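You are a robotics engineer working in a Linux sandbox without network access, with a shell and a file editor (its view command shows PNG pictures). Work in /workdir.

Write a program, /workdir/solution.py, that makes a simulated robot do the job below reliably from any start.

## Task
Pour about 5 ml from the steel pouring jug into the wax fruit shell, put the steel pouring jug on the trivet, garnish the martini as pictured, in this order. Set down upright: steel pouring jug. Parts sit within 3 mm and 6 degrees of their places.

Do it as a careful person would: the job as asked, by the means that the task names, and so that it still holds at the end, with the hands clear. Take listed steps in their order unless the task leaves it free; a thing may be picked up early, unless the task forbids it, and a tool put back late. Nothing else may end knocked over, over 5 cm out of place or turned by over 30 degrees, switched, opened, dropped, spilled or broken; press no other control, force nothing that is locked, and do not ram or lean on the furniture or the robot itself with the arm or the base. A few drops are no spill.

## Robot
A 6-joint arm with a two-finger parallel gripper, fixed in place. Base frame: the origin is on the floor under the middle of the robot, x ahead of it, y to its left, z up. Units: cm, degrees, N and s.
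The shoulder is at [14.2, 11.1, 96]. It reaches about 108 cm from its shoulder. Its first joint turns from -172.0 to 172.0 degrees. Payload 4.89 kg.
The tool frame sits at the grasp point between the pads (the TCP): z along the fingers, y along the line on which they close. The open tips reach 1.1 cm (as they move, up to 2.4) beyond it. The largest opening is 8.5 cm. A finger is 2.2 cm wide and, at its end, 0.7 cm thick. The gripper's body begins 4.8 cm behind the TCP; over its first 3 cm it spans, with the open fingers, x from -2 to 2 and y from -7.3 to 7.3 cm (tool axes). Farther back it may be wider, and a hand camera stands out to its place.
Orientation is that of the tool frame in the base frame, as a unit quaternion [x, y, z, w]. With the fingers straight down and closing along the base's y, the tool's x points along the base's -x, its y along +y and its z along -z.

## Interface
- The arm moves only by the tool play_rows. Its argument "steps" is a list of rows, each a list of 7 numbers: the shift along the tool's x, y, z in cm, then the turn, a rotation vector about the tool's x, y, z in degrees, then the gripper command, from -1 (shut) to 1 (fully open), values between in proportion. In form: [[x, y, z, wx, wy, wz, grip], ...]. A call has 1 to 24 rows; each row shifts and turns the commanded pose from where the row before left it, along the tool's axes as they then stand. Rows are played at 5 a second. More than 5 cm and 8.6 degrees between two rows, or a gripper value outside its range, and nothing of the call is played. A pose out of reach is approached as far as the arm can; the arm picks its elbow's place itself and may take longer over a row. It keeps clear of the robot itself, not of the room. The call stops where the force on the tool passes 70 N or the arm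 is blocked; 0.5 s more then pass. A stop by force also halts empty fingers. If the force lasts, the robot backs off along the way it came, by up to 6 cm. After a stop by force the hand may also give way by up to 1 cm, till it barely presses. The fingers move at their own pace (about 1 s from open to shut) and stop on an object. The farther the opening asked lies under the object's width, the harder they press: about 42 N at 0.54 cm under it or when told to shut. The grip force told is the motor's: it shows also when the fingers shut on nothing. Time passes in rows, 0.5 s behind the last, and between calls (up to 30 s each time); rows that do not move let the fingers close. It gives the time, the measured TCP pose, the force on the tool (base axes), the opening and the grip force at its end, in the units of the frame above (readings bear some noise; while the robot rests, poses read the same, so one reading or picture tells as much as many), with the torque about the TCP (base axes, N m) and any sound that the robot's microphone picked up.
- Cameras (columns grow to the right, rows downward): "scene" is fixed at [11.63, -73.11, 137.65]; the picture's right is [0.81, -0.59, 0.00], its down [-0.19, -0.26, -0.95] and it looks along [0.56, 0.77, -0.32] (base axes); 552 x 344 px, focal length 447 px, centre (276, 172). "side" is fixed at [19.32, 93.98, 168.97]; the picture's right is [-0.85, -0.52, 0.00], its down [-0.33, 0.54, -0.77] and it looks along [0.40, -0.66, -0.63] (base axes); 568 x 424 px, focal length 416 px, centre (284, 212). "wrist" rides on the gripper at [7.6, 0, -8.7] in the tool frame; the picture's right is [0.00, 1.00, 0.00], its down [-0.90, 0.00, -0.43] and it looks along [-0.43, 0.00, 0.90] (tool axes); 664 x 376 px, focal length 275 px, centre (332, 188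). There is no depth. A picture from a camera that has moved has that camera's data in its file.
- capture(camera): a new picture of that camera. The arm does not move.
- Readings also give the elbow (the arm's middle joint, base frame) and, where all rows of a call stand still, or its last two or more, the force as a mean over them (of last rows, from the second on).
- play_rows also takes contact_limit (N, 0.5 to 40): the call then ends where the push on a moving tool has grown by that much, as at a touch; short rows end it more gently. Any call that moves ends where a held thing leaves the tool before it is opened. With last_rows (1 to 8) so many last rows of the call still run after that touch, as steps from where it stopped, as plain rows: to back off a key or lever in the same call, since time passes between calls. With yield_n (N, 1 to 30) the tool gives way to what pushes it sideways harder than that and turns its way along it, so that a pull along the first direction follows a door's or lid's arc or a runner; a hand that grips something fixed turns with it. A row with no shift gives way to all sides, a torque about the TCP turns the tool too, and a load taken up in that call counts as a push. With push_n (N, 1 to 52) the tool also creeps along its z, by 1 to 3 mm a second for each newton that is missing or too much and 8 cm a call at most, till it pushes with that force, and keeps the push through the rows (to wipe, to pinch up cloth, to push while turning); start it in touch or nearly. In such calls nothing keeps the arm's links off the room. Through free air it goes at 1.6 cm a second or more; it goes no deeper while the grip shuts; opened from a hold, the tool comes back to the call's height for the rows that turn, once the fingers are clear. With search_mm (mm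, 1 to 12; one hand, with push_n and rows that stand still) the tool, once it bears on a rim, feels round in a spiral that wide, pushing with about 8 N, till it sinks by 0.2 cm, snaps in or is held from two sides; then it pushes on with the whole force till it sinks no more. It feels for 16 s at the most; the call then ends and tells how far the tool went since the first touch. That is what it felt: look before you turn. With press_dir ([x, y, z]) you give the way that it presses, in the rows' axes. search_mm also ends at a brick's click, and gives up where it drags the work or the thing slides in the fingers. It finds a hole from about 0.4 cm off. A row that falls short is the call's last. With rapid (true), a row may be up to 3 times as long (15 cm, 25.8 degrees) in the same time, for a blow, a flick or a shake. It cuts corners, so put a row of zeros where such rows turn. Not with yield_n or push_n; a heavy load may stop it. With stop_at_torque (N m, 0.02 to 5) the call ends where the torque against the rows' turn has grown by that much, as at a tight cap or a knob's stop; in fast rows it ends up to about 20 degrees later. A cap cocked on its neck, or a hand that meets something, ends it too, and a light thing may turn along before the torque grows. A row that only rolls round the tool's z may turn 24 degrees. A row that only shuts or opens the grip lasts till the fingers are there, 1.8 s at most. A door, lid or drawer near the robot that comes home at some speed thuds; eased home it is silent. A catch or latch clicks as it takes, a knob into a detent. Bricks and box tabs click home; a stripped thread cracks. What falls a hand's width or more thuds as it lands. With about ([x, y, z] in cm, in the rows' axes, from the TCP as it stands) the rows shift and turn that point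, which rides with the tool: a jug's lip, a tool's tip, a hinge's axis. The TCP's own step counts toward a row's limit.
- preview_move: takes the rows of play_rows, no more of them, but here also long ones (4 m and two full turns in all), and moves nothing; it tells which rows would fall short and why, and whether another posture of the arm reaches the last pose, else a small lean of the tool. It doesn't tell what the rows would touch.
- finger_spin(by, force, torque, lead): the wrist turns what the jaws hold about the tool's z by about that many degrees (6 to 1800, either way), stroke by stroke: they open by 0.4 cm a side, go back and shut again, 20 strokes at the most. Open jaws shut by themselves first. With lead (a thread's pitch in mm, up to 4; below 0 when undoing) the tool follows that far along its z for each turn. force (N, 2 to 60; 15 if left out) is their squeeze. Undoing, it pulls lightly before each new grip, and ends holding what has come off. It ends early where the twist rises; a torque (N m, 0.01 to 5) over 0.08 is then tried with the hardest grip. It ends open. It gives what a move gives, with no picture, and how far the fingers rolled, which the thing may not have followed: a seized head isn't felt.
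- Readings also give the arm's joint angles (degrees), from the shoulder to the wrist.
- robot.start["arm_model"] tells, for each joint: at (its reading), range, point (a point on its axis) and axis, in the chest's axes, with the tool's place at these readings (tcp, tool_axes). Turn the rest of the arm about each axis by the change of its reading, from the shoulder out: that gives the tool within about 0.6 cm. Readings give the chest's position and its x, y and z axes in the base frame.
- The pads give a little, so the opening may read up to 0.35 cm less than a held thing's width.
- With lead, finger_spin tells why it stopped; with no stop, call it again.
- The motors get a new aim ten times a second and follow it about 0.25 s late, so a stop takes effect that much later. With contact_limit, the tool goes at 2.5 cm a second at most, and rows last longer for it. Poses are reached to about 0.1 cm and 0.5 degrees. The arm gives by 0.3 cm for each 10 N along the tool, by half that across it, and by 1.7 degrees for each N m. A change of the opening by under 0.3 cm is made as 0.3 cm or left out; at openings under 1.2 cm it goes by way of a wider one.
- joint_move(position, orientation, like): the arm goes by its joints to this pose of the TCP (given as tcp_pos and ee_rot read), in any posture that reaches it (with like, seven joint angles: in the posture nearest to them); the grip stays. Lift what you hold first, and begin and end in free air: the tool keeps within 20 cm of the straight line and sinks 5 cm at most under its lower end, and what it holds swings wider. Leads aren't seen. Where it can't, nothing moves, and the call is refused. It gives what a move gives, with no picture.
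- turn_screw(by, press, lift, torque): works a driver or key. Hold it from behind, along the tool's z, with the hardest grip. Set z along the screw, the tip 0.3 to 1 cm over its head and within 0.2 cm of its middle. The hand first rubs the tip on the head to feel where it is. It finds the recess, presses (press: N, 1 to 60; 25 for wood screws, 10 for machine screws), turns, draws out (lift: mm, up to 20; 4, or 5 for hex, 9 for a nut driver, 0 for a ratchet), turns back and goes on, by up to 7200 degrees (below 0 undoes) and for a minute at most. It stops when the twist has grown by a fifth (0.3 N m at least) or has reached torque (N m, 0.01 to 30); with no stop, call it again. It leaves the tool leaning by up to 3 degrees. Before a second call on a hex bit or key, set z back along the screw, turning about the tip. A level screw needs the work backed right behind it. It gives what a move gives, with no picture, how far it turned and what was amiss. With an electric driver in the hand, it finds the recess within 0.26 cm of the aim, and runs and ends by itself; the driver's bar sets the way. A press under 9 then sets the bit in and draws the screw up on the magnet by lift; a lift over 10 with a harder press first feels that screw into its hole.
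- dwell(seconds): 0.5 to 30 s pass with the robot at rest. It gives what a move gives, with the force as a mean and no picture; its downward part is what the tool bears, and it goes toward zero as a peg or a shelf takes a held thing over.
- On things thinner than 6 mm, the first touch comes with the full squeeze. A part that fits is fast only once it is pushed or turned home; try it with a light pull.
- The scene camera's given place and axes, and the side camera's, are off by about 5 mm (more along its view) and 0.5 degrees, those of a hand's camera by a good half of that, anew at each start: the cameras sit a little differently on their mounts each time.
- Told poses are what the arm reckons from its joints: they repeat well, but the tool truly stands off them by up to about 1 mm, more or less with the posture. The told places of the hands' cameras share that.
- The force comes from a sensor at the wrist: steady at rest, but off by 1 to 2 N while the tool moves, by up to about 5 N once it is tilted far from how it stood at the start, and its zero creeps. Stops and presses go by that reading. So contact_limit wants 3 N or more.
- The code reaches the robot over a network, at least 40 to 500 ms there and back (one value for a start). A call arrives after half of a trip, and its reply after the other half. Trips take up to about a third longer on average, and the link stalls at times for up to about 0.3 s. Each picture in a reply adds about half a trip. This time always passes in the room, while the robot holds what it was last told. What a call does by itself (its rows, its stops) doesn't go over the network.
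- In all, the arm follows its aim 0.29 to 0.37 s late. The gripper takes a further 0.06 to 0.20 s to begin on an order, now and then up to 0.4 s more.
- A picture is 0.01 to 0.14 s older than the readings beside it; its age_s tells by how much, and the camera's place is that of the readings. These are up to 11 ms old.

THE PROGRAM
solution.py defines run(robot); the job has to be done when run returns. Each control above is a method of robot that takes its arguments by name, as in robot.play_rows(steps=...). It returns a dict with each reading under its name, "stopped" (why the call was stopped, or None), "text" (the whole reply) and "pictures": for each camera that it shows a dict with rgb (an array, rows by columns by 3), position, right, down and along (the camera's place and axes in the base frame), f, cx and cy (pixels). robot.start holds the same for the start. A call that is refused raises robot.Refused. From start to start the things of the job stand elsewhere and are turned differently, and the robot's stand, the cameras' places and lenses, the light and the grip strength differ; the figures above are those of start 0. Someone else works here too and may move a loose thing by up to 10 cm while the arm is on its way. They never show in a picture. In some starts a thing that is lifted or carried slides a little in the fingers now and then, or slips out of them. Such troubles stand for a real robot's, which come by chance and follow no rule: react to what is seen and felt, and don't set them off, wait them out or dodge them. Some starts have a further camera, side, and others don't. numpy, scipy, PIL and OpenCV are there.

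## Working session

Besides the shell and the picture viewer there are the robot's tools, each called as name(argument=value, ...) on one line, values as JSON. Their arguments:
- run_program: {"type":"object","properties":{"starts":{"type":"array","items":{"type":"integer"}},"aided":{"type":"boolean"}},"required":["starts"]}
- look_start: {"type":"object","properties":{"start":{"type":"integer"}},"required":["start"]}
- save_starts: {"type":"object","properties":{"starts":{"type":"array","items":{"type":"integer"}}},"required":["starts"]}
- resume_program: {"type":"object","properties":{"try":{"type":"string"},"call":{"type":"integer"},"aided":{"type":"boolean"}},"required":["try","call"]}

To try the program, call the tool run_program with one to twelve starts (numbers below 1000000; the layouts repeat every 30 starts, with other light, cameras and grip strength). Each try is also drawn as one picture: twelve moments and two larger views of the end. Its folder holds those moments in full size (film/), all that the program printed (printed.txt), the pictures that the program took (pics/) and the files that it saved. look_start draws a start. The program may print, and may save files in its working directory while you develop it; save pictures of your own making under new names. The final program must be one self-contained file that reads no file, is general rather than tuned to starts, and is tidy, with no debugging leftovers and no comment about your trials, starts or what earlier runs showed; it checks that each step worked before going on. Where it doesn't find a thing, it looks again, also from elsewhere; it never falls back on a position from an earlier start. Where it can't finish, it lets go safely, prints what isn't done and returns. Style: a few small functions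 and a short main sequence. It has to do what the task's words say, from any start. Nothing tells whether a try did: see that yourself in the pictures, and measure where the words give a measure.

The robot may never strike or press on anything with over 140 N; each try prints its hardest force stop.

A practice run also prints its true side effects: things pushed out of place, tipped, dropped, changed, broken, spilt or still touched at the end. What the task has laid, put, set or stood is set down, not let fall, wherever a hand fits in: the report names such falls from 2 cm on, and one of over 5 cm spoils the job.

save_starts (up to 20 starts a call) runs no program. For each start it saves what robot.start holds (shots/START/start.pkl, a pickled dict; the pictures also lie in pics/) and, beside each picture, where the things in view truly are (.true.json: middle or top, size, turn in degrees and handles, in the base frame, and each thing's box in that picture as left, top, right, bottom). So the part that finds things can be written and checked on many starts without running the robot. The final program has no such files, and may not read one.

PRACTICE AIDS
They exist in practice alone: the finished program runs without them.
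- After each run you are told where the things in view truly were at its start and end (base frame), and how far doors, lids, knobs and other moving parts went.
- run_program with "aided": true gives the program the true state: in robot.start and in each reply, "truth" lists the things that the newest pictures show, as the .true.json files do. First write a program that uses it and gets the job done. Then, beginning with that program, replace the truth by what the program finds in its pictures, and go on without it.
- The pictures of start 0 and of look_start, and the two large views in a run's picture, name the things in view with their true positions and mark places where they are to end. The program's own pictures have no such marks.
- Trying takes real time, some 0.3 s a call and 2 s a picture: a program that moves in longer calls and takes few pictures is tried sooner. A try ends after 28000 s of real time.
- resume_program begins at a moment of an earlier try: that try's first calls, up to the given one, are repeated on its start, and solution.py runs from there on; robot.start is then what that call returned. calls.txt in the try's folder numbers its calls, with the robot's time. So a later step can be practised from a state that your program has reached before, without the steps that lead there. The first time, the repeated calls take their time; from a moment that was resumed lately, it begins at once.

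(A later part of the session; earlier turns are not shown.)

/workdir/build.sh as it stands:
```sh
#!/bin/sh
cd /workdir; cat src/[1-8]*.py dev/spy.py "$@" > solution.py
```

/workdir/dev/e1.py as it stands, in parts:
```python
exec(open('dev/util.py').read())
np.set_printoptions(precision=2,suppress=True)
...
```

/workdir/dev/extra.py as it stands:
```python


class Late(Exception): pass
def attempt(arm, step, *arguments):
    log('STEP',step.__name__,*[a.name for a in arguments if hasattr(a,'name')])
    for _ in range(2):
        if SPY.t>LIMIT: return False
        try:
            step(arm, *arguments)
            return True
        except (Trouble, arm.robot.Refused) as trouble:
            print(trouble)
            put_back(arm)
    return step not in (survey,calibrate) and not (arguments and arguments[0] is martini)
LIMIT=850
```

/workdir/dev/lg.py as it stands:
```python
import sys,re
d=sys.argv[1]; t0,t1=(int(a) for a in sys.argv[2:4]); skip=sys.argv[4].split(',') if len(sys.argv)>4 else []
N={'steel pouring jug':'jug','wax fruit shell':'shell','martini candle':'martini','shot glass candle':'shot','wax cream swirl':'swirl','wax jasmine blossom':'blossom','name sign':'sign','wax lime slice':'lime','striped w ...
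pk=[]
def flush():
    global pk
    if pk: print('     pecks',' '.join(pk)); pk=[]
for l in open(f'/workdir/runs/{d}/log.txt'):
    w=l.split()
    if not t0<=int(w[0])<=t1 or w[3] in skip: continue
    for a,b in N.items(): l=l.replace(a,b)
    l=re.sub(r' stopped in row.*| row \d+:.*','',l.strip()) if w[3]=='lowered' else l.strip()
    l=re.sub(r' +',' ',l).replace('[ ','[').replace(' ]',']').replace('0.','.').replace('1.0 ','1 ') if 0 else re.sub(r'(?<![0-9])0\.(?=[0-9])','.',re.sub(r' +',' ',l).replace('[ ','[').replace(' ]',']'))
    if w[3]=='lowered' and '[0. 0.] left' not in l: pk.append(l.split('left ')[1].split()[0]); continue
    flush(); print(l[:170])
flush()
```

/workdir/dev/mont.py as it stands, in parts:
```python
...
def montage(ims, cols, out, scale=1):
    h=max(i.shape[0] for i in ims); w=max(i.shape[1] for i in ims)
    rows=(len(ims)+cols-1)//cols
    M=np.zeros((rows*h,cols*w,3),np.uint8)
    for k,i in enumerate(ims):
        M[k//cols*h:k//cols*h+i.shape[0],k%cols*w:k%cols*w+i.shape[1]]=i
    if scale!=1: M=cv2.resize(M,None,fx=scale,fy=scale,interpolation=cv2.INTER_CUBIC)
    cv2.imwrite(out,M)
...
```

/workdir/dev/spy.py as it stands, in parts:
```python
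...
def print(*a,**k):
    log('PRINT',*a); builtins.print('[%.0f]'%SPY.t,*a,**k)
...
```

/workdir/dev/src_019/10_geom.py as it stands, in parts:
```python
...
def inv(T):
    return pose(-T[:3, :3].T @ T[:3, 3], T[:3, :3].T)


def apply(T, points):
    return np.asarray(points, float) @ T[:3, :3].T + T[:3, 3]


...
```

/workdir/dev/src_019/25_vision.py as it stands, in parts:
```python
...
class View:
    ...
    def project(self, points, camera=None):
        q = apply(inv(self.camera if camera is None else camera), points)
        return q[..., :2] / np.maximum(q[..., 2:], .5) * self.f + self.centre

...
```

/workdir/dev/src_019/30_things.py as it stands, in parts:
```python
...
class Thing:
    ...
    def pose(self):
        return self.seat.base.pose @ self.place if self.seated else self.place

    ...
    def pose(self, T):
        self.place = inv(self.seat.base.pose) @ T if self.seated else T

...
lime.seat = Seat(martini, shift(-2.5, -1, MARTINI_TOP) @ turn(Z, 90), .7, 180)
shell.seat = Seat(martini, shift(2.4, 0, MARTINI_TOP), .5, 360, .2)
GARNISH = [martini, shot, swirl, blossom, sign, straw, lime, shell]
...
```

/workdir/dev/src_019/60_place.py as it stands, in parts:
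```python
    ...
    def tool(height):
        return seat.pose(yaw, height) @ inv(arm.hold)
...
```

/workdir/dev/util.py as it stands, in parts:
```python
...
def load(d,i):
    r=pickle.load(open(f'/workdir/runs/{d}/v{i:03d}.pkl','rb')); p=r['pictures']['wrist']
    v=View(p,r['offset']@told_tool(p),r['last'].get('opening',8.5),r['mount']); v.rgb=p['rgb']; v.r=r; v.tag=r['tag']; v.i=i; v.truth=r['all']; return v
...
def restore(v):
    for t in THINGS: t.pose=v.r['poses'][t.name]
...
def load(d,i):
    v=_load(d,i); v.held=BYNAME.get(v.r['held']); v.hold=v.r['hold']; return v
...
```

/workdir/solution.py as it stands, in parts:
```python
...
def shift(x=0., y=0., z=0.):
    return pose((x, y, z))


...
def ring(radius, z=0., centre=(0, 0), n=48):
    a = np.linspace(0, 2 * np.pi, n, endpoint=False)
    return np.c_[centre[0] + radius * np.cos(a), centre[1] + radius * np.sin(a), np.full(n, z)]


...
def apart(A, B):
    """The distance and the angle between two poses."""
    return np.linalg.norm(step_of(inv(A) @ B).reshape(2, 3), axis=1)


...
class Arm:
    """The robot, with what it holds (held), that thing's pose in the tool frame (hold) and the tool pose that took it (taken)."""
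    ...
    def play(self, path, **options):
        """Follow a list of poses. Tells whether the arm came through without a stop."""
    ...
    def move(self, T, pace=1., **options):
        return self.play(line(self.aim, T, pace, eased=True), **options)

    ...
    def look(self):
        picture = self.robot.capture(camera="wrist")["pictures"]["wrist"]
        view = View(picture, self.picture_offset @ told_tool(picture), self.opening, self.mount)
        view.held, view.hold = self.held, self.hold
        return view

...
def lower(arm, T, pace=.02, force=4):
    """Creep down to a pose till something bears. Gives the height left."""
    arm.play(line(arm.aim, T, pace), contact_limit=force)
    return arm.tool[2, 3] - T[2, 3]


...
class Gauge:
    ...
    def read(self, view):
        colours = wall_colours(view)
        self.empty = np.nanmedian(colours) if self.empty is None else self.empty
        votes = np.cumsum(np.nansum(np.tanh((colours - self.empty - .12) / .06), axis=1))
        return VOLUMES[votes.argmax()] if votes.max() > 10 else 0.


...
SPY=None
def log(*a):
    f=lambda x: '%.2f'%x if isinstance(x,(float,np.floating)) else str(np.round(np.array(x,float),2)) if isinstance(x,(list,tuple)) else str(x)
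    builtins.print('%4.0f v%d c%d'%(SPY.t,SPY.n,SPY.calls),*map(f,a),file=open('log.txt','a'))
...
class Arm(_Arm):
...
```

```bash
cd /workdir && cat > dev/x1.py <<'E'


DICE=np.random.default_rng(1)
def feel_for_seat(arm, T, depth):
    if not depth:
        arm.move(shift(z=.8) @ T, .25, contact_limit=6); lower(arm, shift(z=-.4) @ T, .012); return
    offs=[np.zeros(3)] if arm.held in (swirl,) else [ring(.25,n=24)[DICE.integers(24)],np.zeros(3)]
    for k,off in enumerate(offs):
        if k: arm.move(shift(z=depth+.8) @ arm.aim, .25)
        arm.move(pose(off+(depth+.8)*Z) @ T, .25, contact_limit=6)
        left=lower(arm, pose(off-.4*Z) @ T, min(.012 + .008 * depth, .025)) - .4
        log('touch',arm.held.name,off[:2],'left',left,(arm.tool-T)[:2,3],arm.reading['force'])
        t0=SPY.t
        arm.play([arm.aim]*2, push_n=8 if arm.held in (straw,lime,shell,swirl) else 12, search_mm=5, press_dir=[float(v) for v in -arm.aim[2,:3]])
        arm.aim=arm.tool
        log('searched',arm.held.name,'left',(arm.tool-T)[2,3],(arm.tool-T)[:2,3],apart(arm.tool,T)[1],arm.reading['force'],SPY.t-t0,'|',arm.reading['stopped'],'|',repr(arm.reading['text'][:400]))
        arm.look()
        for th in arm.held,arm.held.seat.base:
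            t=SPY.truth[th.name]; log('  true',th.name,t['centre'],t['yaw'],t['tilt'])

def run(robot):
    global DICE
    DICE=np.random.default_rng(int(abs(robot.start['tcp_pos'][0])*100))
    arm = Arm(robot)
    steps = [("finding the things", survey), ("calibrating the camera", calibrate),
             *((f"standing up the {thing.name}", stand_up, thing) for thing in (shot,)),
             *((f"placing the {thing.name}", assemble, thing) for thing in (martini,shot,blossom,sign,straw,lime,shell))]
    while steps and attempt(arm, *steps[0][1:]):
        steps.pop(0)
    attempt(arm, clear_away)
LIMIT=560
E
sed -i 's/shell.seat = Seat(martini, shift(2.4, 0, MARTINI_TOP), .5, 360, .2)/shell.seat = Seat(martini, shift(2.4, 0, MARTINI_TOP), .3, 360, .2)/' src/30_things.py
./build.sh dev/extra.py dev/x1.py; python -c "import ast;ast.parse(open('solution.py').read())"; python dev/lg.py 019_start1 250 400 nod,lip | tail -30; python dev/lg.py 019_start7 250 500 nod,lip | tail -22;  python dev/lg.py 019_start27 250 500 nod,lip | tail -22
```

```text
251 v62 c131 STEP park_jug
252 v63 c132 hold jug .68 [.11 -.11 .19 -.7 3.04 .7]
261 v66 c138 hold jug .66 [-.14 .02 -.06 .68 1.25 -1.43]
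267 v66 c140 lowered jug [0. 0.] left .07 [-.03 -.02] [0. -.7 -2.3] [.09 .01 -.02]
277 v70 c149 inspect jug .56 [-.1 .01 -.12] .00
277 v70 c149 seated jug [-.04 .03 0.] .00 .72
277 v70 c149 STEP stand_up shot
277 v70 c149 STEP stand_up swirl
277 v70 c149 STEP assemble martini
287 v73 c155 inspect martini .54 [-.13 .07 0.] .00
287 v73 c155 plan martini 2.05 [-.19 -.72 -6.5 -50.78 -38.97 -95.51] [.76 0.]
299 v76 c162 refit martini .33 [.09 -.03 0. -0. 0. -0.] 3
304 v76 c164 gripped martini [.01 .01 .02 -.06 .08 -.24] .76 26.60 [.3 -.8 -.9]
305 v76 c165 lifted .76 26.60 [-.2 -.6 -4.]
306 v77 c166 hold martini .68 [-.06 -0. -.04 -.04 -.98 .07]
328 v80 c176 hold martini .58 [.01 -.01 -.03 -.03 .27 .04]
328 v80 c176 refit board .19 [-.1 -.01 -0. 0. -0. -0.] 3
328 v80 c176 PRINT the board is not where it was
328 v81 c177 hold martini .57 [.01 0. -.01 -0. -.23 -.01]
370 v84 c193 inspect board .58 [-.04 -.03 -0.] .00
378 v87 c199 inspect martini .52 [-0. -.2 -.16] .00
378 v87 c199 plan martini 2.26 [-.19 -.72 -6.5 -50.78 -38.97 -95.51] [.76 0.]
387 v90 c206 refit martini .30 [0. .15 0. -0. -0. -0.] 3
392 v90 c208 gripped martini [.07 .05 -0. .07 -.11 -.04] .76 26.50 [.2 -1.1 -.6]
393 v90 c209 lifted .76 26.90 [-.2 -.8 -4.]
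394 v91 c210 hold martini .70 [-.13 -0. -.01 -.01 -1.01 .02]
351 v82 c178 gripped swirl [-.01 .03 .04 .19 -.04 -.1] 3.16 18.30 [-2. 1. .6]
352 v82 c179 lifted 3.16 18.50 [-.9 -.1 .5]
371 v86 c190 lowered swirl [0. 0.] left .01 [.02 .03] [-1. 1.5 .6] [-.15 -.14 .06]
374 v87 c193 STEP assemble martini
383 v90 c199 inspect martini .50 [-.7 -.19 .47] 86.41
383 v90 c199 plan martini 13.49 [.63 .63 -6. 100.84 41.77 -100.84] [.76 345.]
393 v93 c206 refit martini .54 [-.21 -.27 .13 -1.26 .51 0.] 3
397 v93 c208 gripped martini [.03 -0. -0. -.05 -.11 -.12] .71 32.10 [-1.5 0. -.2]
399 v93 c209 lifted .71 31.50 [-.4 .5 -2.7]
399 v94 c210 hold martini .15 [.01 -0. .01 0. 1.53 0.] .20 [-.4 -0. .3 -0. -18.23 0.]
399 v94 c210 PRINT the martini has slipped in the fingers
400 v95 c211 hold martini .15 [.01 -0. .01 0. 1.49 0.]
433 v98 c224 inspect martini .58 [.32 .02 -.16] 86.62
433 v98 c224 plan martini 13.18 [.63 .63 -6. 100.84 41.77 -100.84] [.76 345.]
440 v101 c231 refit martini .51 [-.17 .17 .04 -.11 -.07 0.] 3
446 v101 c233 gripped martini [0. .04 .04 .04 -.17 .16] .71 31.70 [-.9 .3 .4]
447 v101 c234 lifted .71 31.50 [-.5 1.3 -2.7]
448 v102 c235 hold martini .17 [0. -0. 0. -0. .65 0.]
448 v102 c235 PRINT the martini has slipped in the fingers
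448 v103 c236 hold martini .17 [0. -0. 0. -0. .64 0.]
475 v103 c243 STEP clear_away
478 v103 c244 PRINT Not done: placing the martini, placing the shot, placing the swirl, placing the blossom, placing the sign, placing the straw, placing the lime, placin
341 v73 c156 seated jug [-.1 .04 0.] .00 .38
341 v73 c156 STEP stand_up shot
341 v73 c156 STEP stand_up swirl
341 v73 c156 STEP assemble martini
355 v76 c163 inspect martini .51 [.04 .07 .23] 87.23
355 v76 c163 plan martini 13.97 [.62 .62 -6.16 90.63 37.54 -108.01] [.76 60.]
366 v79 c170 refit martini .34 [-.42 .27 -.04 .86 1.26 -0.] 3
371 v79 c172 gripped martini [-.01 -.06 .05 -.17 .06 -.01] .79 34.50 [-.5 2.2 .2]
373 v79 c173 lifted .76 34.90 [-.2 2.7 -3.4]
373 v80 c174 hold martini .00 [0. -0. 0. -0. 0. 0.] .30 [-.5 -0. .4 -0. -15.94 0.]
373 v80 c174 PRINT the martini has slipped in the fingers
374 v81 c175 hold martini .00 [0. -0. 0. 0. -0. -0.] .37 [-.3 -0. -.7 0. -6.26 0.]
424 v84 c185 inspect martini .45 [.45 .06 -.22] 86.68
424 v84 c185 plan martini 13.61 [.62 .62 -6.16 90.63 37.54 -108.01] [.76 60.]
433 v87 c192 refit martini .42 [-.36 .36 .06 .95 1.43 -0.] 3
438 v87 c194 gripped martini [.02 -.04 -.01 .12 -.03 -0.] .76 34.70 [-.5 2.1 0.]
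440 v87 c195 lifted .76 34.50 [-.6 2.4 -2.7]
440 v88 c196 hold martini .14 [.01 -0. .01 0. 1.35 0.] .25 [-.3 0. -.7 -0. -6.05 -0.]
440 v88 c196 PRINT the martini has slipped in the fingers
441 v89 c197 hold martini .12 [.01 0. .01 -0. 1.24 0.] .30 [-.2 0. -.8 -0. -6.08 -0.]
483 v89 c201 STEP clear_away
486 v89 c202 PRINT Not done: placing the martini, placing the shot, placing the swirl, placing the blossom, placing the sign, placing the straw, placing the lime, placing
```

run_program(starts=[0,2,5,13,15,26], aided=true)

```text
start 0: the program ran to its end; ended at 442 s after 209 calls; force stops 0; side effects: none; picture: runs/020_start0/film.png
truly, at the start (base frame, cm): steel pouring jug middle [66.4, -9.8, 97.8], turned -167.0 degrees; wax fruit shell middle [63.3, 5.3, 91.1], turned -75.0 degrees; trivet top [86.5, -29.5, 91.8], turned -90.0 degrees; serving board middle [63.7, 20.5, 90.9], turned -157.0 degrees; martini candle middle [70.6, 62.6, 99.9], turned 78.0 degrees; shot glass candle middle [68.3, 43.2, 95.6], turned -48.0 degrees; wax cream swirl middle [60.7, 47.3, 92.4], turned -26.0 degrees; name sign middle [57.0, 47.1, 92.4], turned -93.0 degrees; wax jasmine blossom middle [51.4, 60.9, 91.0], turned -121.0 degrees; wax lime slice middle [59.2, 62.5, 92.4], turned -93.0 degrees; striped wax straw middle [73.9, 44.3, 94.2], turned -93.0 degrees
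truly, at the end (base frame, cm): steel pouring jug middle [66.4, -9.8, 97.8], turned -167.0 degrees; wax fruit shell middle [63.3, 5.3, 91.1], turned -75.0 degrees; trivet top [86.5, -29.5, 91.8], turned -90.0 degrees; serving board middle [62.9, 21.6, 90.9], turned -164.0 degrees; martini candle middle [69.0, 22.1, 99.8], turned -164.0 degrees; shot glass candle middle [68.3, 43.2, 95.6], turned -48.0 degrees; wax cream swirl middle [60.7, 47.3, 92.4], turned -26.0 degrees; name sign middle [57.0, 47.1, 92.4], turned -93.0 degrees; wax jasmine blossom middle [51.4, 60.9, 91.0], turned -121.0 degrees; wax lime slice middle [59.2, 62.5, 92.4], turned -93.0 degrees; striped wax straw middle [73.9, 44.3, 94.2], turned -93.0 degrees
truly, parts that move: kitchen scale tare button slides from 0 (shut) to 2 (open) mm: -0 at the start, -0 to -0 on the way, -0 at the end
[202] the serving board is not where it was
[437] the martini candle does not sit right

start 2: the program ran to its end; ended at 409 s after 197 calls; force stops 0; side effects: none; picture: runs/020_start2/film.png
truly, at the start (base frame, cm): steel pouring jug middle [63.6, -21.1, 97.8], turned 32.0 degrees; wax fruit shell middle [62.8, 0.3, 91.1], turned -73.0 degrees; trivet top [86.5, -34.5, 91.8], turned -90.0 degrees; serving board middle [63.4, 18.1, 90.9], turned -97.0 degrees; martini candle middle [72.1, 50.3, 99.9], turned 79.0 degrees; shot glass candle middle [62.8, 50.6, 95.6], turned 86.0 degrees; wax cream swirl middle [73.1, 41.6, 92.4], turned 83.0 degrees; name sign middle [56.7, 41.3, 92.4], turned -93.0 degrees; wax jasmine blossom middle [57.2, 50.3, 92.3], turned -93.0 degrees; wax lime slice middle [59.1, 56.7, 92.4], turned -93.0 degrees; striped wax straw middle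 [73.5, 38.3, 94.2], turned -93.0 degrees; garnish board middle [65.6, 47.3, 90.7], turned -93.0 degrees
truly, at the end (base frame, cm): steel pouring jug middle [63.6, -21.1, 97.8], turned 32.0 degrees; wax fruit shell middle [62.8, 0.3, 91.1], turned -73.0 degrees; trivet top [86.5, -34.5, 91.8], turned -90.0 degrees; serving board middle [62.8, 18.3, 90.9], turned -106.0 degrees; martini candle middle [65.6, 23.7, 99.8], turned -105.0 degrees; shot glass candle middle [62.8, 50.6, 95.6], turned 86.0 degrees; wax cream swirl middle [73.1, 41.6, 92.4], turned 83.0 degrees; name sign middle [56.7, 41.3, 92.4], turned -93.0 degrees; wax jasmine blossom middle [57.2, 50.3, 92.3], turned -93.0 degrees; wax lime slice middle [59.1, 56.7, 92.4], turned -93.0 degrees; striped wax straw middle [73.5, 38.3, 94.2], turned -93.0 degrees
truly, parts that move: kitchen scale tare button slides from 0 (shut) to 2 (open) mm: -0 at the start, -0 to -0 on the way, -0 at the end; hot plate dial turns from 0 (shut) to 240 (open) degrees: 0 at the start, 0 to 0 on the way, 0 at the end
[282] the serving board is not where it was
[393] the serving board is not where it was

start 5: the program ran to its end; ended at 321 s after 152 calls; force stops 0; side effects: none; picture: runs/020_start5/film.png
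truly, at the start (base frame, cm): steel pouring jug middle [51.6, 1.4, 97.8], turned -45.0 degrees; wax fruit shell middle [49.6, 14.8, 91.1], turned -90.0 degrees; trivet top [71.5, -19.5, 91.8], turned -90.0 degrees; serving board middle [52.9, 35.0, 90.9], turned -103.0 degrees; martini candle middle [62.2, 75.2, 99.9], turned -81.0 degrees; shot glass candle middle [47.9, 52.5, 95.6], turned 171.0 degrees; wax cream swirl middle [48.5, 65.9, 92.4], turned 101.0 degrees; name sign middle [42.5, 57.5, 92.4], turned -90.0 degrees; wax jasmine blossom middle [38.7, 68.9, 92.0], turned 41.0 degrees; wax lime slice middle [44.0, 73.0, 92.4], turned -90.0 degrees; striped wax straw middle [59.5, 55.5, 94.2], turned -90.0 degrees
truly, at the end (base frame, cm): steel pouring jug middle [51.6, 1.4, 97.8], turned -45.0 degrees; wax fruit shell middle [49.6, 14.8, 91.1], turned -90.0 degrees; trivet top [71.5, -19.5, 91.8], turned -90.0 degrees; serving board middle [51.6, 34.9, 90.9], turned -104.0 degrees; martini candle middle [53.5, 40.8, 100.3], turned -98.0 degrees; shot glass candle middle [47.9, 52.5, 95.6], turned 171.0 degrees; wax cream swirl middle [48.5, 65.9, 92.4], turned 101.0 degrees; name sign middle [42.5, 57.5, 92.4], turned -90.0 degrees; wax jasmine blossom middle [38.7, 68.9, 92.0], turned 41.0 degrees; wax lime slice middle [44.0, 73.0, 92.4], turned -90.0 degrees
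truly, parts that move: hot plate dial turns from 0 (shut) to 240 (open) degrees: 0 at the start, 0 to 0 on the way, 0 at the end; kitchen scale tare button slides from 0 (shut) to 2 (open) mm: -0 at the start, -0 to -0 on the way, -0 at the end; garland stem turns from 0 (shut) to 70 (open) degrees: -0.5 at the start, -0.5 to -0.5 on the way, -0.5 at the end
[213] the serving board is not where it was
[311] the martini candle has slipped in the fingers

start 13: the program ran to its end; ended at 132 s after 64 calls; force stops 0; side effects: none; picture: runs/020_start13/film.png
truly, at the start (base frame, cm): steel pouring jug middle [51.3, -1.8, 97.8], turned -33.0 degrees; wax fruit shell middle [58.0, 12.8, 91.1], turned -99.0 degrees; trivet top [76.5, -19.5, 91.8], turned -90.0 degrees; serving board middle [53.4, 33.8, 90.9], turned -59.0 degrees; martini candle middle [61.9, 66.8, 99.9], turned -60.0 degrees; shot glass candle middle [56.0, 55.5, 95.6], turned -90.0 degrees; wax cream swirl middle [53.2, 77.3, 91.7], turned 114.0 degrees; name sign middle [47.5, 57.5, 92.4], turned -90.0 degrees; wax jasmine blossom middle [47.5, 66.5, 92.3], turned -90.0 degrees; wax lime slice middle [49.0, 73.0, 92.4], turned -90.0 degrees; striped wax straw middle [64.5, 55.5, 94.2], turned -90.0 degrees
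truly, at the end (base frame, cm): steel pouring jug middle [51.3, -1.8, 97.8], turned -33.0 degrees; wax fruit shell middle [58.0, 12.8, 91.1], turned -99.0 degrees; trivet top [76.5, -19.5, 91.8], turned -90.0 degrees; serving board middle [53.4, 33.8, 90.9], turned -59.0 degrees; martini candle middle [61.9, 66.8, 99.9], turned -60.0 degrees; shot glass candle middle [56.0, 55.5, 95.6], turned -90.0 degrees; wax cream swirl middle [53.2, 77.3, 91.7], turned 114.0 degrees; name sign middle [47.5, 57.5, 92.4], turned -90.0 degrees; wax jasmine blossom middle [47.5, 66.5, 92.3], turned -90.0 degrees; wax lime slice middle [49.0, 73.0, 92.4], turned -90.0 degrees; striped wax straw middle [64.5, 55.5, 94.2], turned -90.0 degrees; garnish board middle [56.0, 64.0, 90.7], turned -90.0 degrees; kitchen scale tare button middle [69.4, 82.5, 91.9], slid to -0.0 (shut 0.0, open 0.2); martini leaflet middle [80.5, 50.6, 103.3], turned -92.0 degrees; kitchen scale middle [78.0, 88.0, 90.9], turned -90.0 degrees
truly, parts that move: hot plate dial turns from 0 (shut) to 240 (open) degrees: 0 at the start, 0 to 0 on the way, 0 at the end; kitchen scale tare button slides from 0 (shut) to 2 (open) mm: -0 at the start, -0 to -0 on the way, -0 at the end
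[132] the martini candle is not where it was
[132] no clear way for the arm
[132] no clear way for the arm
[132] no clear way for the arm

start 15: the program ran to its end; ended at 577 s after 245 calls; force stops 0; side effects: none; picture: runs/020_start15/film.png
truly, at the start (base frame, cm): steel pouring jug middle [54.5, -14.6, 97.8], turned 73.0 degrees; wax fruit shell middle [54.7, -1.7, 91.1], turned -90.0 degrees; trivet top [71.5, -34.5, 91.8], turned -90.0 degrees; serving board middle [51.8, 18.2, 90.9], turned 108.0 degrees; martini candle middle [57.2, 52.9, 99.9], turned -136.0 degrees; shot glass candle middle [53.0, 41.2, 95.6], turned 84.0 degrees; wax cream swirl middle [59.4, 35.7, 91.8], turned 27.0 degrees; name sign middle [42.4, 42.4, 92.4], turned -90.0 degrees; wax jasmine blossom middle [37.1, 41.6, 91.0], turned 147.0 degrees; wax lime slice middle [44.0, 57.9, 92.4], turned -90.0 degrees; striped wax straw middle [59.4, 40.3, 94.2], turned -90.0 degrees
truly, at the end (base frame, cm): steel pouring jug middle [54.5, -14.6, 97.8], turned 73.0 degrees; wax fruit shell middle [52.7, -5.7, 91.1], turned -134.0 degrees; trivet top [71.5, -34.5, 91.8], turned -90.0 degrees; serving board middle [54.0, 18.7, 90.9], turned 105.0 degrees; martini candle middle [54.5, 12.7, 99.8], turned 111.0 degrees; shot glass candle middle [53.0, 41.2, 95.6], turned 84.0 degrees; wax cream swirl middle [59.4, 35.7, 91.8], turned 27.0 degrees; name sign middle [42.4, 42.4, 92.4], turned -90.0 degrees; wax jasmine blossom middle [37.1, 41.6, 91.0], turned 147.0 degrees; wax lime slice middle [44.0, 57.9, 92.4], turned -90.0 degrees; striped wax straw middle [59.4, 40.3, 94.2], turned -90.0 degrees; martini leaflet middle [76.4, 29.1, 103.3],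 turned -90.0 degrees; waxy teaspoon middle [72.1, -2.5, 90.7], turned -1.0 degrees; garnish board middle [51.0, 48.9, 90.7], turned -90.0 degrees; cardboard wick holder middle [95.8, 38.4, 106.6], turned -90.0 degrees; cocktail glass candle middle [95.6, 38.3, 100.3], turned -90.0 degrees
truly, parts that move: kitchen scale tare button slides from 0 (shut) to 2 (open) mm: -0 at the start, -0 to -0 on the way, -0 at the end
[410] the martini candle does not sit right

start 26: the program ran to its end; ended at 389 s after 161 calls; force stops 0; side effects: none; picture: runs/020_start26/film.png
truly, at the start (base frame, cm): steel pouring jug middle [57.5, -8.7, 97.8], turned -12.0 degrees; wax fruit shell middle [54.7, 5.5, 91.1], turned -95.0 degrees; trivet top [76.5, -29.5, 91.8], turned -90.0 degrees; serving board middle [55.0, 22.8, 90.9], turned -75.0 degrees; martini candle middle [60.5, 63.6, 99.9], turned 73.0 degrees; shot glass candle middle [65.2, 35.7, 92.0], turned -179.0 degrees; wax cream swirl middle [50.5, 40.6, 91.7], turned -119.0 degrees; name sign middle [47.5, 47.5, 92.4], turned -90.0 degrees; wax jasmine blossom middle [41.7, 63.8, 91.0], turned 70.0 degrees; wax lime slice middle [49.0, 63.0, 92.4], turned -90.0 degrees; striped wax straw middle [64.5, 45.5, 94.2], turned -90.0 degrees
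truly, at the end (base frame, cm): steel pouring jug middle [57.5, -8.7, 97.8], turned -12.0 degrees; wax fruit shell middle [54.7, 5.5, 91.1], turned -95.0 degrees; trivet top [76.5, -29.5, 91.8], turned -90.0 degrees; serving board middle [55.1, 22.4, 90.9], turned -79.0 degrees; martini candle middle [55.2, 28.6, 100.2], turned -65.0 degrees; shot glass candle middle [68.5, 34.5, 92.1], turned -47.0 degrees; wax cream swirl middle [50.5, 40.6, 91.7], turned -119.0 degrees; name sign middle [47.5, 47.5, 92.4], turned -90.0 degrees; wax jasmine blossom middle [41.7, 63.8, 91.0], turned 70.0 degrees; wax lime slice middle [49.0, 63.0, 92.4], turned -90.0 degrees; striped wax straw middle [64.5, 45.5, 94.2], turned -90.0 degrees
truly, parts that move: kitchen scale tare button slides from 0 (shut) to 2 (open) mm: -0 at the start, -0 to -0 on the way, -0 at the end
[231] the arm was held up on its way
[352] the serving board is not where it was
[384] the martini candle is not where it was
```

```bash
cd /workdir && grep -hE "touch|searched|true" runs/020_start0/log.txt | cut -c1-520 | head -8; for s in 0 2 5 15 26; do echo == $s; grep -hE "touch|searched|true" runs/020_start$s/log.txt | head -12| sed -e 's/martini candle//' | cut -c1-200 | sed -e "s/| 'time.*//" ; done
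```

```text
 151 v34 c77 touch martini candle [-0.24 -0.06] left 0.59 [-0.19 -0.08] [ 1.9  1.2 -3.8]
 168 v34 c78 searched martini candle left 0.07 [0.05 0.06] 2.65 [-0.4 -0.9  5.1] 17.30 | None | "time_s: 168.1\ntcp_pos: [69.85, 21.2, 97.75]\nee_rot: [0.651, -0.552, -0.4, -0.334]\nforce: [-0.4, -0.9, 5.1]\nmean force: [0.96, 0.07, 4.09]\ntorque: [0.21, -0.04, 0.3]\nopening: 0.77\ngripper_force: 41.4\njoint angles: [-11.5, 32.5, 0.0, 83.6, 80.8, 34.0, -130.1]\nelbow: [28.48, -3.91, 131.79]\njoints allow a turn about the tool's z of: [300.0, -40.0]\nthe tool went since the first touch: [0.21, 0.17, -0.4"
 168 v35 c79   true martini candle [69.7 22.  99.9] -153.00 0
 168 v35 c79   true serving board [63.7 20.9 90.9] -158.00 0
 174 v35 c82 touch martini candle [0. 0.] left 0.41 [0.02 0.1 ] [ 1.6  1.4 -1.6]
 191 v35 c83 searched martini candle left 0.04 [-0.5  -0.35] 3.38 [ 5.8 -1.1  1.4] 17.30 | None | "time_s: 191.3\ntcp_pos: [69.3, 20.79, 97.72]\nee_rot: [0.648, -0.547, -0.404, -0.342]\nforce: [5.8, -1.1, 1.4]\nmean force: [1.92, 1.24, 3.91]\ntorque: [0.06, 0.02, 0.24]\nopening: 0.77\ngripper_force: 41.4\njoint angles: [-12.1, 32.1, 0.0, 84.6, 79.6, 33.4, -132.2]\nelbow: [28.19, -4.0, 131.99]\njoints allow a turn about the tool's z of: [300.0, -40.0]\nthe tool went since the first touch: [-0.53, -0.43, -0"
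 192 v36 c84   true martini candle [69.2 21.6 99.9] -151.00 0
 192 v36 c84   true serving board [63.2 20.8 90.9] -162.00 0
== 0
 151 v34 c77 touch  [-0.24 -0.06] left 0.59 [-0.19 -0.08] [ 1.9  1.2 -3.8]
 168 v34 c78 searched  left 0.07 [0.05 0.06] 2.65 [-0.4 -0.9  5.1] 17.30 | None | "time_s: 168.1\ntcp_pos: [69.85, 21.2, 97.75]\nee_rot: [0.651, -0.552, -0.4, -0.334]\nforce: [-0.4, -0.9, 5.1]\nmean f
 168 v35 c79   true  [69.7 22.  99.9] -153.00 0
 168 v35 c79   true serving board [63.7 20.9 90.9] -158.00 0
 174 v35 c82 touch  [0. 0.] left 0.41 [0.02 0.1 ] [ 1.6  1.4 -1.6]
 191 v35 c83 searched  left 0.04 [-0.5  -0.35] 3.38 [ 5.8 -1.1  1.4] 17.30 | None | "time_s: 191.3\ntcp_pos: [69.3, 20.79, 97.72]\nee_rot: [0.648, -0.547, -0.404, -0.342]\nforce: [5.8, -1.1, 1.4]\nmea
 192 v36 c84   true  [69.2 21.6 99.9] -151.00 0
 192 v36 c84   true serving board [63.2 20.8 90.9] -162.00 0
 242 v53 c124 touch  [-0.25  0.  ] left 0.63 [-0.23  0.01] [ 1.8  1.  -3.5]
 259 v53 c125 searched  left 0.05 [ 0.45 -0.32] 4.04 [4.2 8.4 3. ] 17.30 | None | "time_s: 259.2\ntcp_pos: [69.71, 20.56, 97.75]\nee_rot: [0.637, -0.564, -0.391, -0.35]\nforce: [4.2, 8.4, 3.0]\nmean f
 260 v54 c126   true  [69.6 21.4 99.9] -154.00 1
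 260 v54 c126   true serving board [63.6 21.  90.9] -163.00 0
== 2
 157 v34 c78 touch  [0.18 0.18] left 0.59 [0.18 0.17] [-1.4  2.  -0.2]
 174 v34 c79 searched  left 0.11 [ 0.77 -0.41] 0.74 [-2.4  3.5  9.7] 17.20 | None | "time_s: 174.4\ntcp_pos: [66.28, 22.97, 97.82]\nee_rot: [0.794, -0.386, -0.423, -0.204]\nforce: [-2.4, 3.5, 9.7]\nme
 175 v35 c80   true  [65.8 23.6 99.8] -91.00 0
 175 v35 c80   true serving board [63.6 17.9 90.9] -99.00 0
 179 v35 c83 touch  [0. 0.] left 0.68 [0.04 0.  ] [-1.3  2.2 -1.1]
 196 v35 c84 searched  left 0.55 [ 0.61 -0.23] 0.45 [-1.   5.5  4.8] 17.30 | None | "time_s: 196.4\ntcp_pos: [66.12, 23.15, 98.26]\nee_rot: [0.794, -0.386, -0.42, -0.208]\nforce: [-1.0, 5.5, 4.8]\nmea
 197 v36 c85   true  [ 65.6  23.7 100.3] -90.00 1
 197 v36 c85   true serving board [63.5 17.8 90.9] -99.00 0
 232 v46 c111 touch  [0.24 0.06] left 0.14 [0.3 0. ] [-1.4  1.9  1.3]
 250 v46 c112 searched  left 0.15 [-0.02 -0.56] 0.22 [1.5 1.3 4.2] 17.30 | None | "time_s: 249.6\ntcp_pos: [65.66, 22.47, 97.73]\nee_rot: [0.772, -0.377, -0.459, -0.227]\nforce: [1.5, 1.3, 4.2]\nmean 
 250 v47 c113   true  [65.2 23.1 99.9] -89.00 0
 250 v47 c113   true serving board [62.9 17.5 90.9] -102.00 0
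== 5
 160 v33 c74 touch  [0.22 0.12] left 0.53 [0.17 0.1 ] [ 1.  -1.1  0.6]
 177 v33 c75 searched  left 0.02 [-0.19  0.19] 5.52 [0.3 0.4 4.2] 17.30 | None | "time_s: 177.2\ntcp_pos: [54.11, 41.23, 97.7]\nee_rot: [0.17, 0.831, -0.106, 0.519]\nforce: [0.3, 0.4, 4.2]\nmean force
 178 v34 c76   true  [54.9 40.9 99.9] -91.00 0
 178 v34 c76   true serving board [52.4 35.3 90.9] -102.00 0
 184 v34 c79 touch  [0. 0.] left 0.52 [-0.   -0.01] [ 1.  -0.7 -1.8]
 201 v34 c80 searched  left 0.03 [-0.66 -0.06] 4.89 [ 5.2 -8.6  7.8] 17.40 | None | "time_s: 201.0\ntcp_pos: [53.64, 40.98, 97.71]\nee_rot: [0.182, 0.823, -0.12, 0.524]\nforce: [5.2, -8.6, 7.8]\nmean 
 201 v35 c81   true  [54.4 40.6 99.9] -91.00 1
 201 v35 c81   true serving board [51.9 35.  90.9] -104.00 0
 255 v51 c119 touch  [-0.18  0.18] left 0.56 [-0.12  0.14] [ 0.6 -0.9  0.8]
 269 v51 c120 searched  left 0.04 [-0.12 -0.28] 3.05 [ 1.2 -0.6  0.9] 13.60 | stopped in row 2: it sank and bears again, or is held from two sides; the commanded pose is now the measured one | "time_s
 269 v52 c121   true  [54.1 40.4 99.9] -97.00 0
 269 v52 c121   true serving board [51.6 34.9 90.9] -104.00 0
== 15
 170 v35 c79 touch  [-0.24  0.06] left 0.28 [-0.21  0.11] [ 0.1 -0.5 -1.1]
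 188 v35 c80 searched  left 0.21 [-0.27  0.74] 1.62 [-6.6 -1.5  5.2] 17.40 | None | "time_s: 187.9\ntcp_pos: [52.51, 13.42, 97.81]\nee_rot: [0.677, 0.568, -0.359, 0.299]\nforce: [-6.6, -1.5, 5.2]\nmea
 188 v36 c81   true  [52.4 12.7 99.9] 116.00 0
 188 v36 c81   true serving board [51.8 18.7 90.9] 105.00 0
 194 v36 c84 touch  [0. 0.] left 0.69 [0.16 0.02] [0.8 0.4 0.4]
 211 v36 c85 searched  left 0.68 [ 0.64 -0.18] 1.66 [0.3 3.  7.2] 17.40 | None | "time_s: 211.0\ntcp_pos: [53.42, 12.5, 98.28]\nee_rot: [0.696, 0.55, -0.362, 0.288]\nforce: [0.3, 3.0, 7.2]\nmean force
 211 v37 c86   true  [ 53.2  11.8 100.3] 114.00 0
 211 v37 c86   true serving board [52.  18.7 90.9] 105.00 0
 295 v53 c128 touch  [ 0.22 -0.13] left 0.67 [ 0.2  -0.15] [-1.4  0.9  0.4]
 306 v53 c129 searched  left 0.11 [-0.14 -0.08] 2.52 [-0.9  0.6  1.6] 11.50 | stopped in row 2: it sank and bears again, or is held from two sides; the commanded pose is now the measured one | "time_s
 307 v54 c130   true  [52.6 12.7 99.8] 95.00 0
 307 v54 c130   true serving board [52.1 18.8 90.9] 106.00 0
== 26
 292 v56 c125 touch  [ 0.24 -0.06] left 0.11 [ 0.27 -0.05] [-0.6 -3.1 -4.1]
 310 v56 c126 searched  left 0.12 [ 0.83 -0.26] 0.26 [-0.2  5.3  1.8] 17.70 | None | "time_s: 309.9\ntcp_pos: [55.39, 29.44, 97.75]\nee_rot: [0.681, 0.526, -0.402, 0.312]\nforce: [-0.2, 5.3, 1.8]\nmea
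 310 v57 c127   true  [55.2 28.7 99.9] -68.00 0
 310 v57 c127   true serving board [55.2 22.7 90.9] -79.00 0
 317 v57 c130 touch  [0. 0.] left 0.59 [-0.04 -0.2 ] [-0.8 -3.2 -4.3]
 335 v57 c131 searched  left 0.58 [-0.24 -0.74] 0.68 [ 2.9 -4.6  1.7] 17.70 | None | "time_s: 334.7\ntcp_pos: [54.32, 28.96, 98.21]\nee_rot: [0.677, 0.526, -0.407, 0.316]\nforce: [2.9, -4.6, 1.7]\nmea
 335 v58 c132   true  [ 54.1  28.2 100.3] -68.00 0
 335 v58 c132   true serving board [55.1 22.4 90.9] -79.00 0
```

```bash
cd /workdir && cat dev/mont.py && cat > dev/i1.py <<'E'
exec(open('dev/util.py').read())
ims=[]
for d,i in [a.split(':') for a in sys.argv[1:]]:
    v=load(d if 'start' in d else '019_start'+d,int(i)); restore(v); th=v.held
    T=v.tool@v.hold; r=4.6 if th is martini else 3 if th in(shot,sign,shell) else 1.8
    c=v.project(T[:3,3]+.3*Z); k=200/(r*275/apply(inv(v.camera),T[:3,3])[2])
    M=np.array([[-k,0,200+k*c[0]],[0,-k,200+k*c[1]]])
    im=cv2.warpAffine(v.rgb[...,::-1].copy(),M,(400,400),flags=cv2.INTER_CUBIC); im=(255*(im/255)**.7).astype(np.uint8)
    cv2.putText(im,f'{d[-7:]} {i}',(5,18),0,.6,(0,0,255),2); ims.append(im); print(d,i,th.name,v.tag,apply(inv(T),v.camera[:3,3]).round(1),(T[2,3]-th.seat.pose()[2,3]).round(2))
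montage(ims,4)
E
python dev/i1.py 020_start2:36 020_start15:37 020_start26:58 020_start0:35 15:103 17:135 2:119 13:186 2:141 26:162 0:167 14:173
```

```text
import sys, cv2, numpy as np
def montage(ims, cols, out, scale=1):
    h=max(i.shape[0] for i in ims); w=max(i.shape[1] for i in ims)
    rows=(len(ims)+cols-1)//cols
    M=np.zeros((rows*h,cols*w,3),np.uint8)
    for k,i in enumerate(ims):
        M[k//cols*h:k//cols*h+i.shape[0],k%cols*w:k%cols*w+i.shape[1]]=i
    if scale!=1: M=cv2.resize(M,None,fx=scale,fy=scale,interpolation=cv2.INTER_CUBIC)
    cv2.imwrite(out,M)
if __name__=='__main__':
    out=sys.argv[1]; cols=int(sys.argv[2]); sc=float(sys.argv[3])
    montage([cv2.imread(f) for f in sys.argv[4:]],cols,out,sc)
020_start2 36 martini candle assemble/insert/feel_for_seat [8.9 9.  4.9] 0.55
020_start15 37 martini candle assemble/insert/feel_for_seat [11.  -6.2  4.9] 0.67
020_start26 58 martini candle assemble/insert/feel_for_seat [-10.5   5.8   4. ] 0.55
020_start0 35 martini candle assemble/insert/feel_for_seat [ 3.1 11.4  3.8] 0.11
15 103 shot glass candle assemble/insert [ 5.6  5.9 14.8] -0.02
17 135 wax jasmine blossom put_back [  3.1 -11.7   8.5] 1.18
2 119 wax jasmine blossom put_back [-10.5  -6.1   8.5] 1.17
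13 186 wax jasmine blossom put_back [  2.8 -10.7   8. ] 1.06
2 141 name sign put_back [-12.2  -0.1   8. ] 0.88
26 162 name sign put_back [-11.6  -0.3   8.1] 1.6
0 167 wax fruit shell put_back [-7.6  0.  11.9] 0.3
14 173 striped wax straw assemble/insert [ 2.8 10.6 13.3] 0.02Traceback (most recent call last):
  File "/workdir/dev/i1.py", line 10, in <module>
    montage(ims,4)
    ~~~~~~~^^^^^^^
TypeError: montage() missing 1 required positional argument: 'out'
```

```bash
cd /workdir && sed -i "s#montage(ims,4)#montage(ims,4,'dev/m.png')#" dev/i1.py && python dev/i1.py 020_start2:36 020_start15:37 020_start26:58 020_start0:35 15:103 17:135 2:119 13:186 2:141 26:162 0:167 14:173 >/dev/null
```

```text
(no output)
```

View /workdir/dev/m.png

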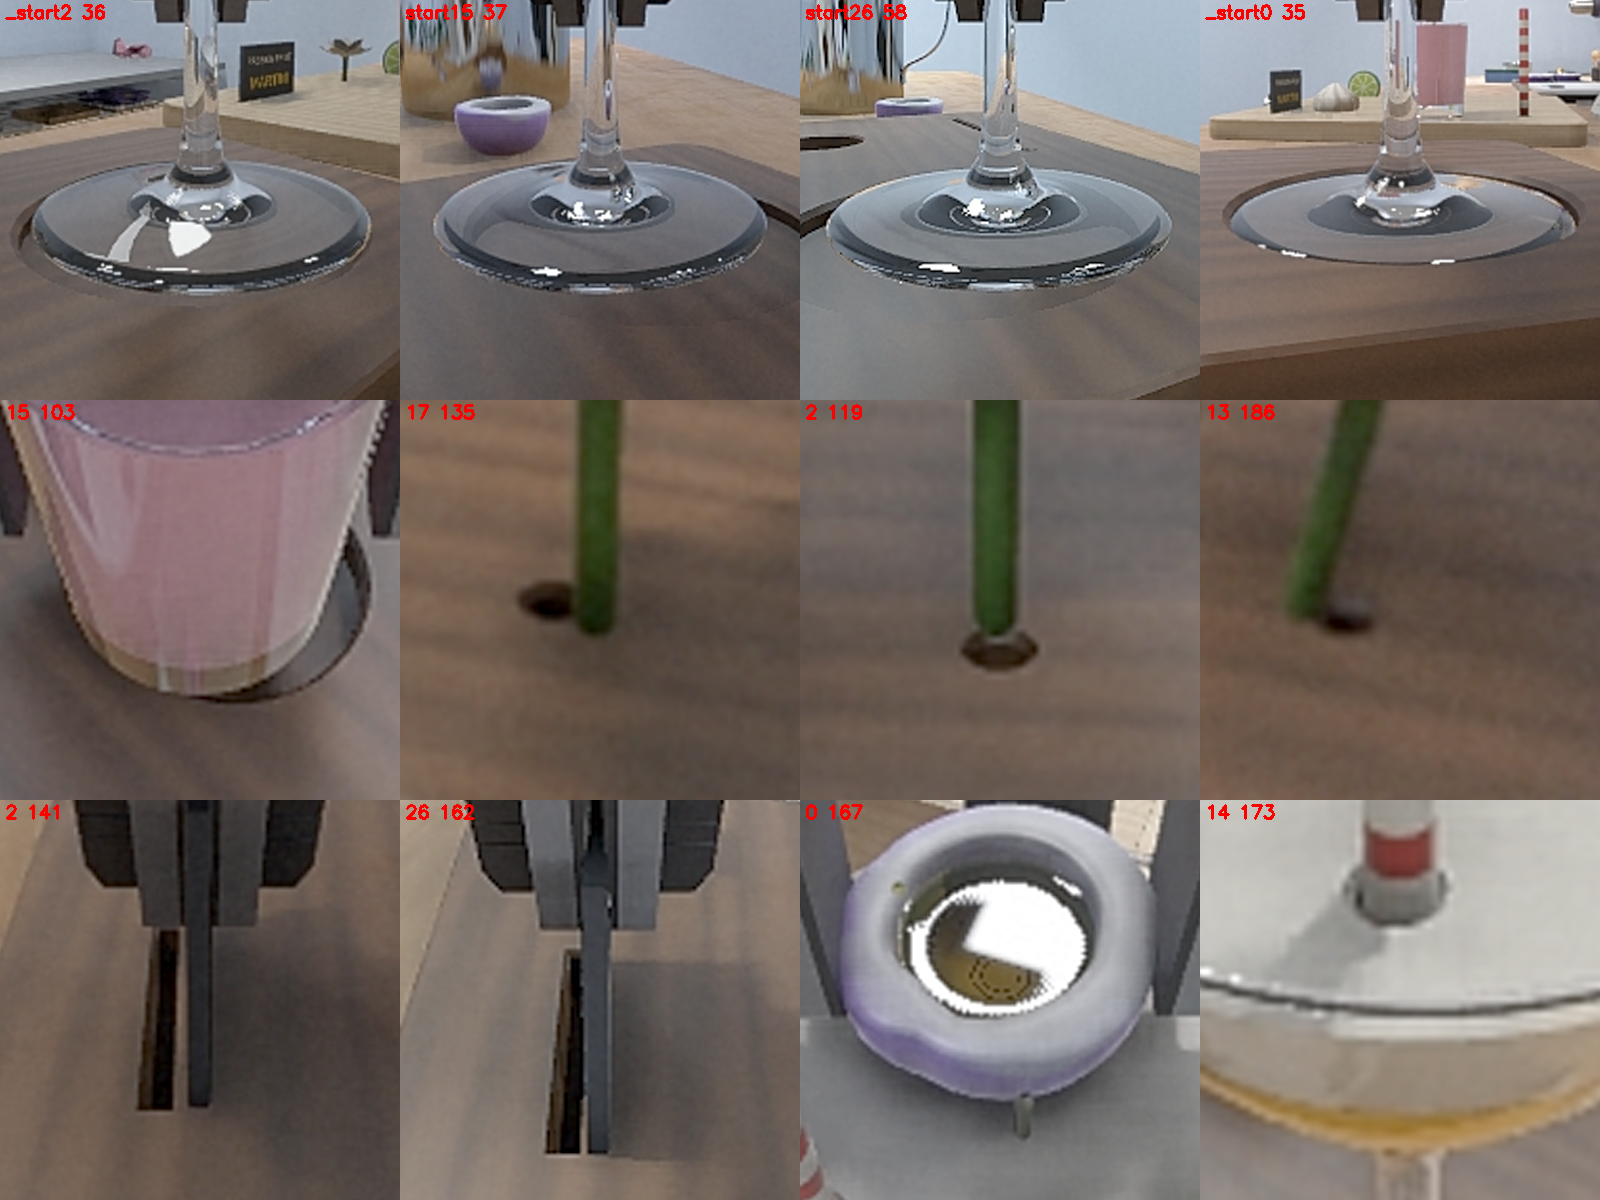

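```bash
cd /workdir && cat > dev/p1.py <<'E'
import sys,re
import numpy as np
for a in sys.argv[1:]:
    d,key=a.split(':'); out=[]
    for l in open(f'runs/{d}/log.txt'):
        if ' lowered ' in l and key in l:
            g=re.findall(r'\[(.*?)\]',l); f=lambda s:np.array(s.split(),float)
            out.append('%d,%d:%d(%d)'%(*(100*f(g[1])).round(),round(100*float(l.split('left ')[1].split()[0])),f(g[2])[2].round()))
    print(a,' '.join(out[:26]))
E
python dev/p1.py 019_start15:shot 019_start17:blossom 019_start2:blossom 019_start5:blossom 019_start9:blossom 019_start2:sign 019_start26:sign 019_start9:sign 019_start13:martini 019_start17:martini 019_start2:martini 019_start5:martini 019_start9:martini 019_start0:shot 019_start9:shot 019_start14:straw 019_start14:sign; grep -h "searched" runs/020_start*/log.txt | sed -e 's/.*first touch/ft/' | head -3
```

```text
019_start15:shot -3,1:51(-1) 8,-2:54(0) 14,12:56(0) -5,12:56(0) -12,6:62(0) -8,-9:66(0) 6,-12:64(-1) 31,-5:72(0) 31,17:71(0) 18,24:50(0) -5,36:53(1) -7,18:41(0) -33,20:50(0) -38,-1:52(0) -27,-17:51(1) -15,-23:51(1) -6,-30:50(1) 17,-33:50(1) 32,-16:51(0) 46,2:51(0) 51,15:52(0) 34,36:52(0) 20,46:51(0) 1,51:52(0) -21,50:51(0) -32,34:50(1)
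019_start17:blossom 2,7:111(2) 17,-4:120(1) 7,12:97(0) 2,12:103(1) -21,-12:120(1) -11,-13:119(2) 12,-18:120(1) 35,-4:120(2) 24,13:111(1) 20,19:111(1) 3,27:103(1) -18,20:119(1) -27,21:117(1) -29,-7:119(2) -26,-25:119(2) -17,-26:120(1) -1,-38:117(2) 21,-33:120(1) 22,-20:118(1) 59,-3:120(2) 44,9:119(2) 42,32:119(1) 15,42:119(1) 2,48:120(1) -18,43:121(2) -34,28:119(1)
019_start2:blossom 3,-7:109(1) 12,7:121(2) 3,13:118(2) -18,13:118(2) -17,5:118(1) -6,-20:113(1) 5,-9:105(1) 24,-1:120(1) 19,20:117(2) 13,25:119(2) -10,31:120(2) -16,29:119(1) -33,23:119(2) -42,-8:118(2) -30,-13:117(1) -20,-28:118(0) -2,-28:111(2) 7,-24:100(1) 27,-20:112(1) 42,2:118(1) 37,16:117(1) 31,39:118(2) 17,48:120(2) -16,51:119(1) -16,45:118(0) -43,33:117(1)
019_start5:blossom 7,-3:95(2) 10,1:73(1) 4,9:100(2) -14,14:110(2) -25,-5:110(2) -9,-17:110(2) 7,-8:100(2) 20,-5:-10(2)
019_start9:blossom 4,-1:114(-1) 12,8:122(-1) 6,11:122(0) -3,15:121(0) -20,1:123(0) 0,-14:70(-2) -4,-11:3(0)
019_start2:sign -2,8:44(1) 18,-2:89(2) 7,22:89(2) -1,20:89(2) -22,2:91(3) -5,-15:86(2) 13,-1:82(1) 30,7:89(1) 31,12:87(1) 17,38:91(2) 4,32:93(2) -15,35:88(2) -24,27:88(2) -39,11:91(2) -18,-6:89(2) -21,-22:89(2) 9,-24:88(1) 17,-18:91(2) 27,-10:90(2) 56,11:90(2) 46,28:90(2) 34,41:90(2) 21,49:90(2) 2,56:90(2) -17,51:89(2) -43,43:91(1)
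019_start26:sign -4,0:57(1) 14,3:157(1) 10,19:157(2) -3,12:152(2) -10,20:149(1) -13,13:151(1) -12,-9:157(0) 3,-6:149(1) 31,5:160(1) 26,23:159(2) 13,36:158(2) -3,36:152(1) -10,36:150(1) -40,27:158(1) -32,6:159(1) -28,-8:159(1) -16,-19:159(1) -2,-24:160(1) 11,-23:158(1) 28,-8:159(1) 43,5:157(1) 48,26:158(1) 30,48:159(2) 17,55:158(1) 2,57:158(1) -20,52:153(2)
019_start9:sign -8,-3:87(-1) 18,4:102(0) -1,20:101(0) -2,12:100(0) -16,6:99(1) -7,-6:86(0) 1,-8:1(0)
019_start13:martini -4,4:53(-7) 15,6:44(-6) 8,6:48(-7) -13,16:56(-6) -14,-2:53(-6) -10,-15:68(-6) 4,-12:68(-6) 27,1:65(-6) 26,12:59(-6) 17,23:58(-6) -3,37:73(-6) -18,20:69(-6) -33,21:70(-6) -34,-9:70(-6) -28,-17:67(-6) -16,-24:70(-6) -8,-34:71(-6) 14,-27:72(-6) 29,-20:74(-6) 45,5:69(-6) 44,14:53(-6) 35,28:34(-5) 6,0:120(-5) 15,5:121(-8) 13,7:74(-5)
019_start17:martini 3,10:8(1) 2,1:63(-1) 15,-6:63(0) 14,13:56(2) -2,15:44(-1) -16,0:67(-1) -11,-16:63(-1) 8,-13:61(2) 43,-4:63(0) 29,15:57(2) 13,26:53(-1) 4,25:14(-1)
019_start2:martini 4,-1:66(-1) 18,3:58(-2) 6,15:67(-1) -2,10:65(-1) -16,3:69(-1) -6,-18:69(-1) 11,-11:66(-1) 35,-2:11(-1)
019_start5:martini -4,5:53(1) 15,1:53(-2) 5,12:58(-1) -16,14:57(1) -20,1:57(0) -8,-10:57(-2) 2,-7:56(1) 25,0:11(0)
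019_start9:martini 4,-3:58(0) 10,-5:57(-2) 13,9:50(0) -12,14:61(1) -18,-1:59(0) -7,-16:63(0) 8,-13:61(1) 29,-3:13(1) -6,-5:59(-3) 13,-1:9(0) 2,1:49(0) 15,-1:36(-2) 5,4:17(1)
019_start0:shot 3,-3:52(-1) 14,-3:54(0) 9,11:60(1) -5,22:69(1) -15,-2:67(0) -4,-9:56(0) 7,-11:1(0)
019_start9:shot 5,-1:50(-1) 13,0:55(0) 9,16:72(0) -7,14:71(0) -14,-5:61(-1) -3,-10:56(-1) 5,-15:4(0)
019_start14:straw 7,-1:190(1) 17,7:191(1) 11,13:191(1) -3,18:190(1) -14,3:2(1)
019_start14:sign -6,4:86(2) 8,4:177(1) 12,18:183(2) -8,8:163(1) -7,9:85(2)
ft: [0.21, 0.17, -0.4"
ft: [-0.53, -0.43, -0"
ft: [0.65, -0.3, -0.5]\n"
```

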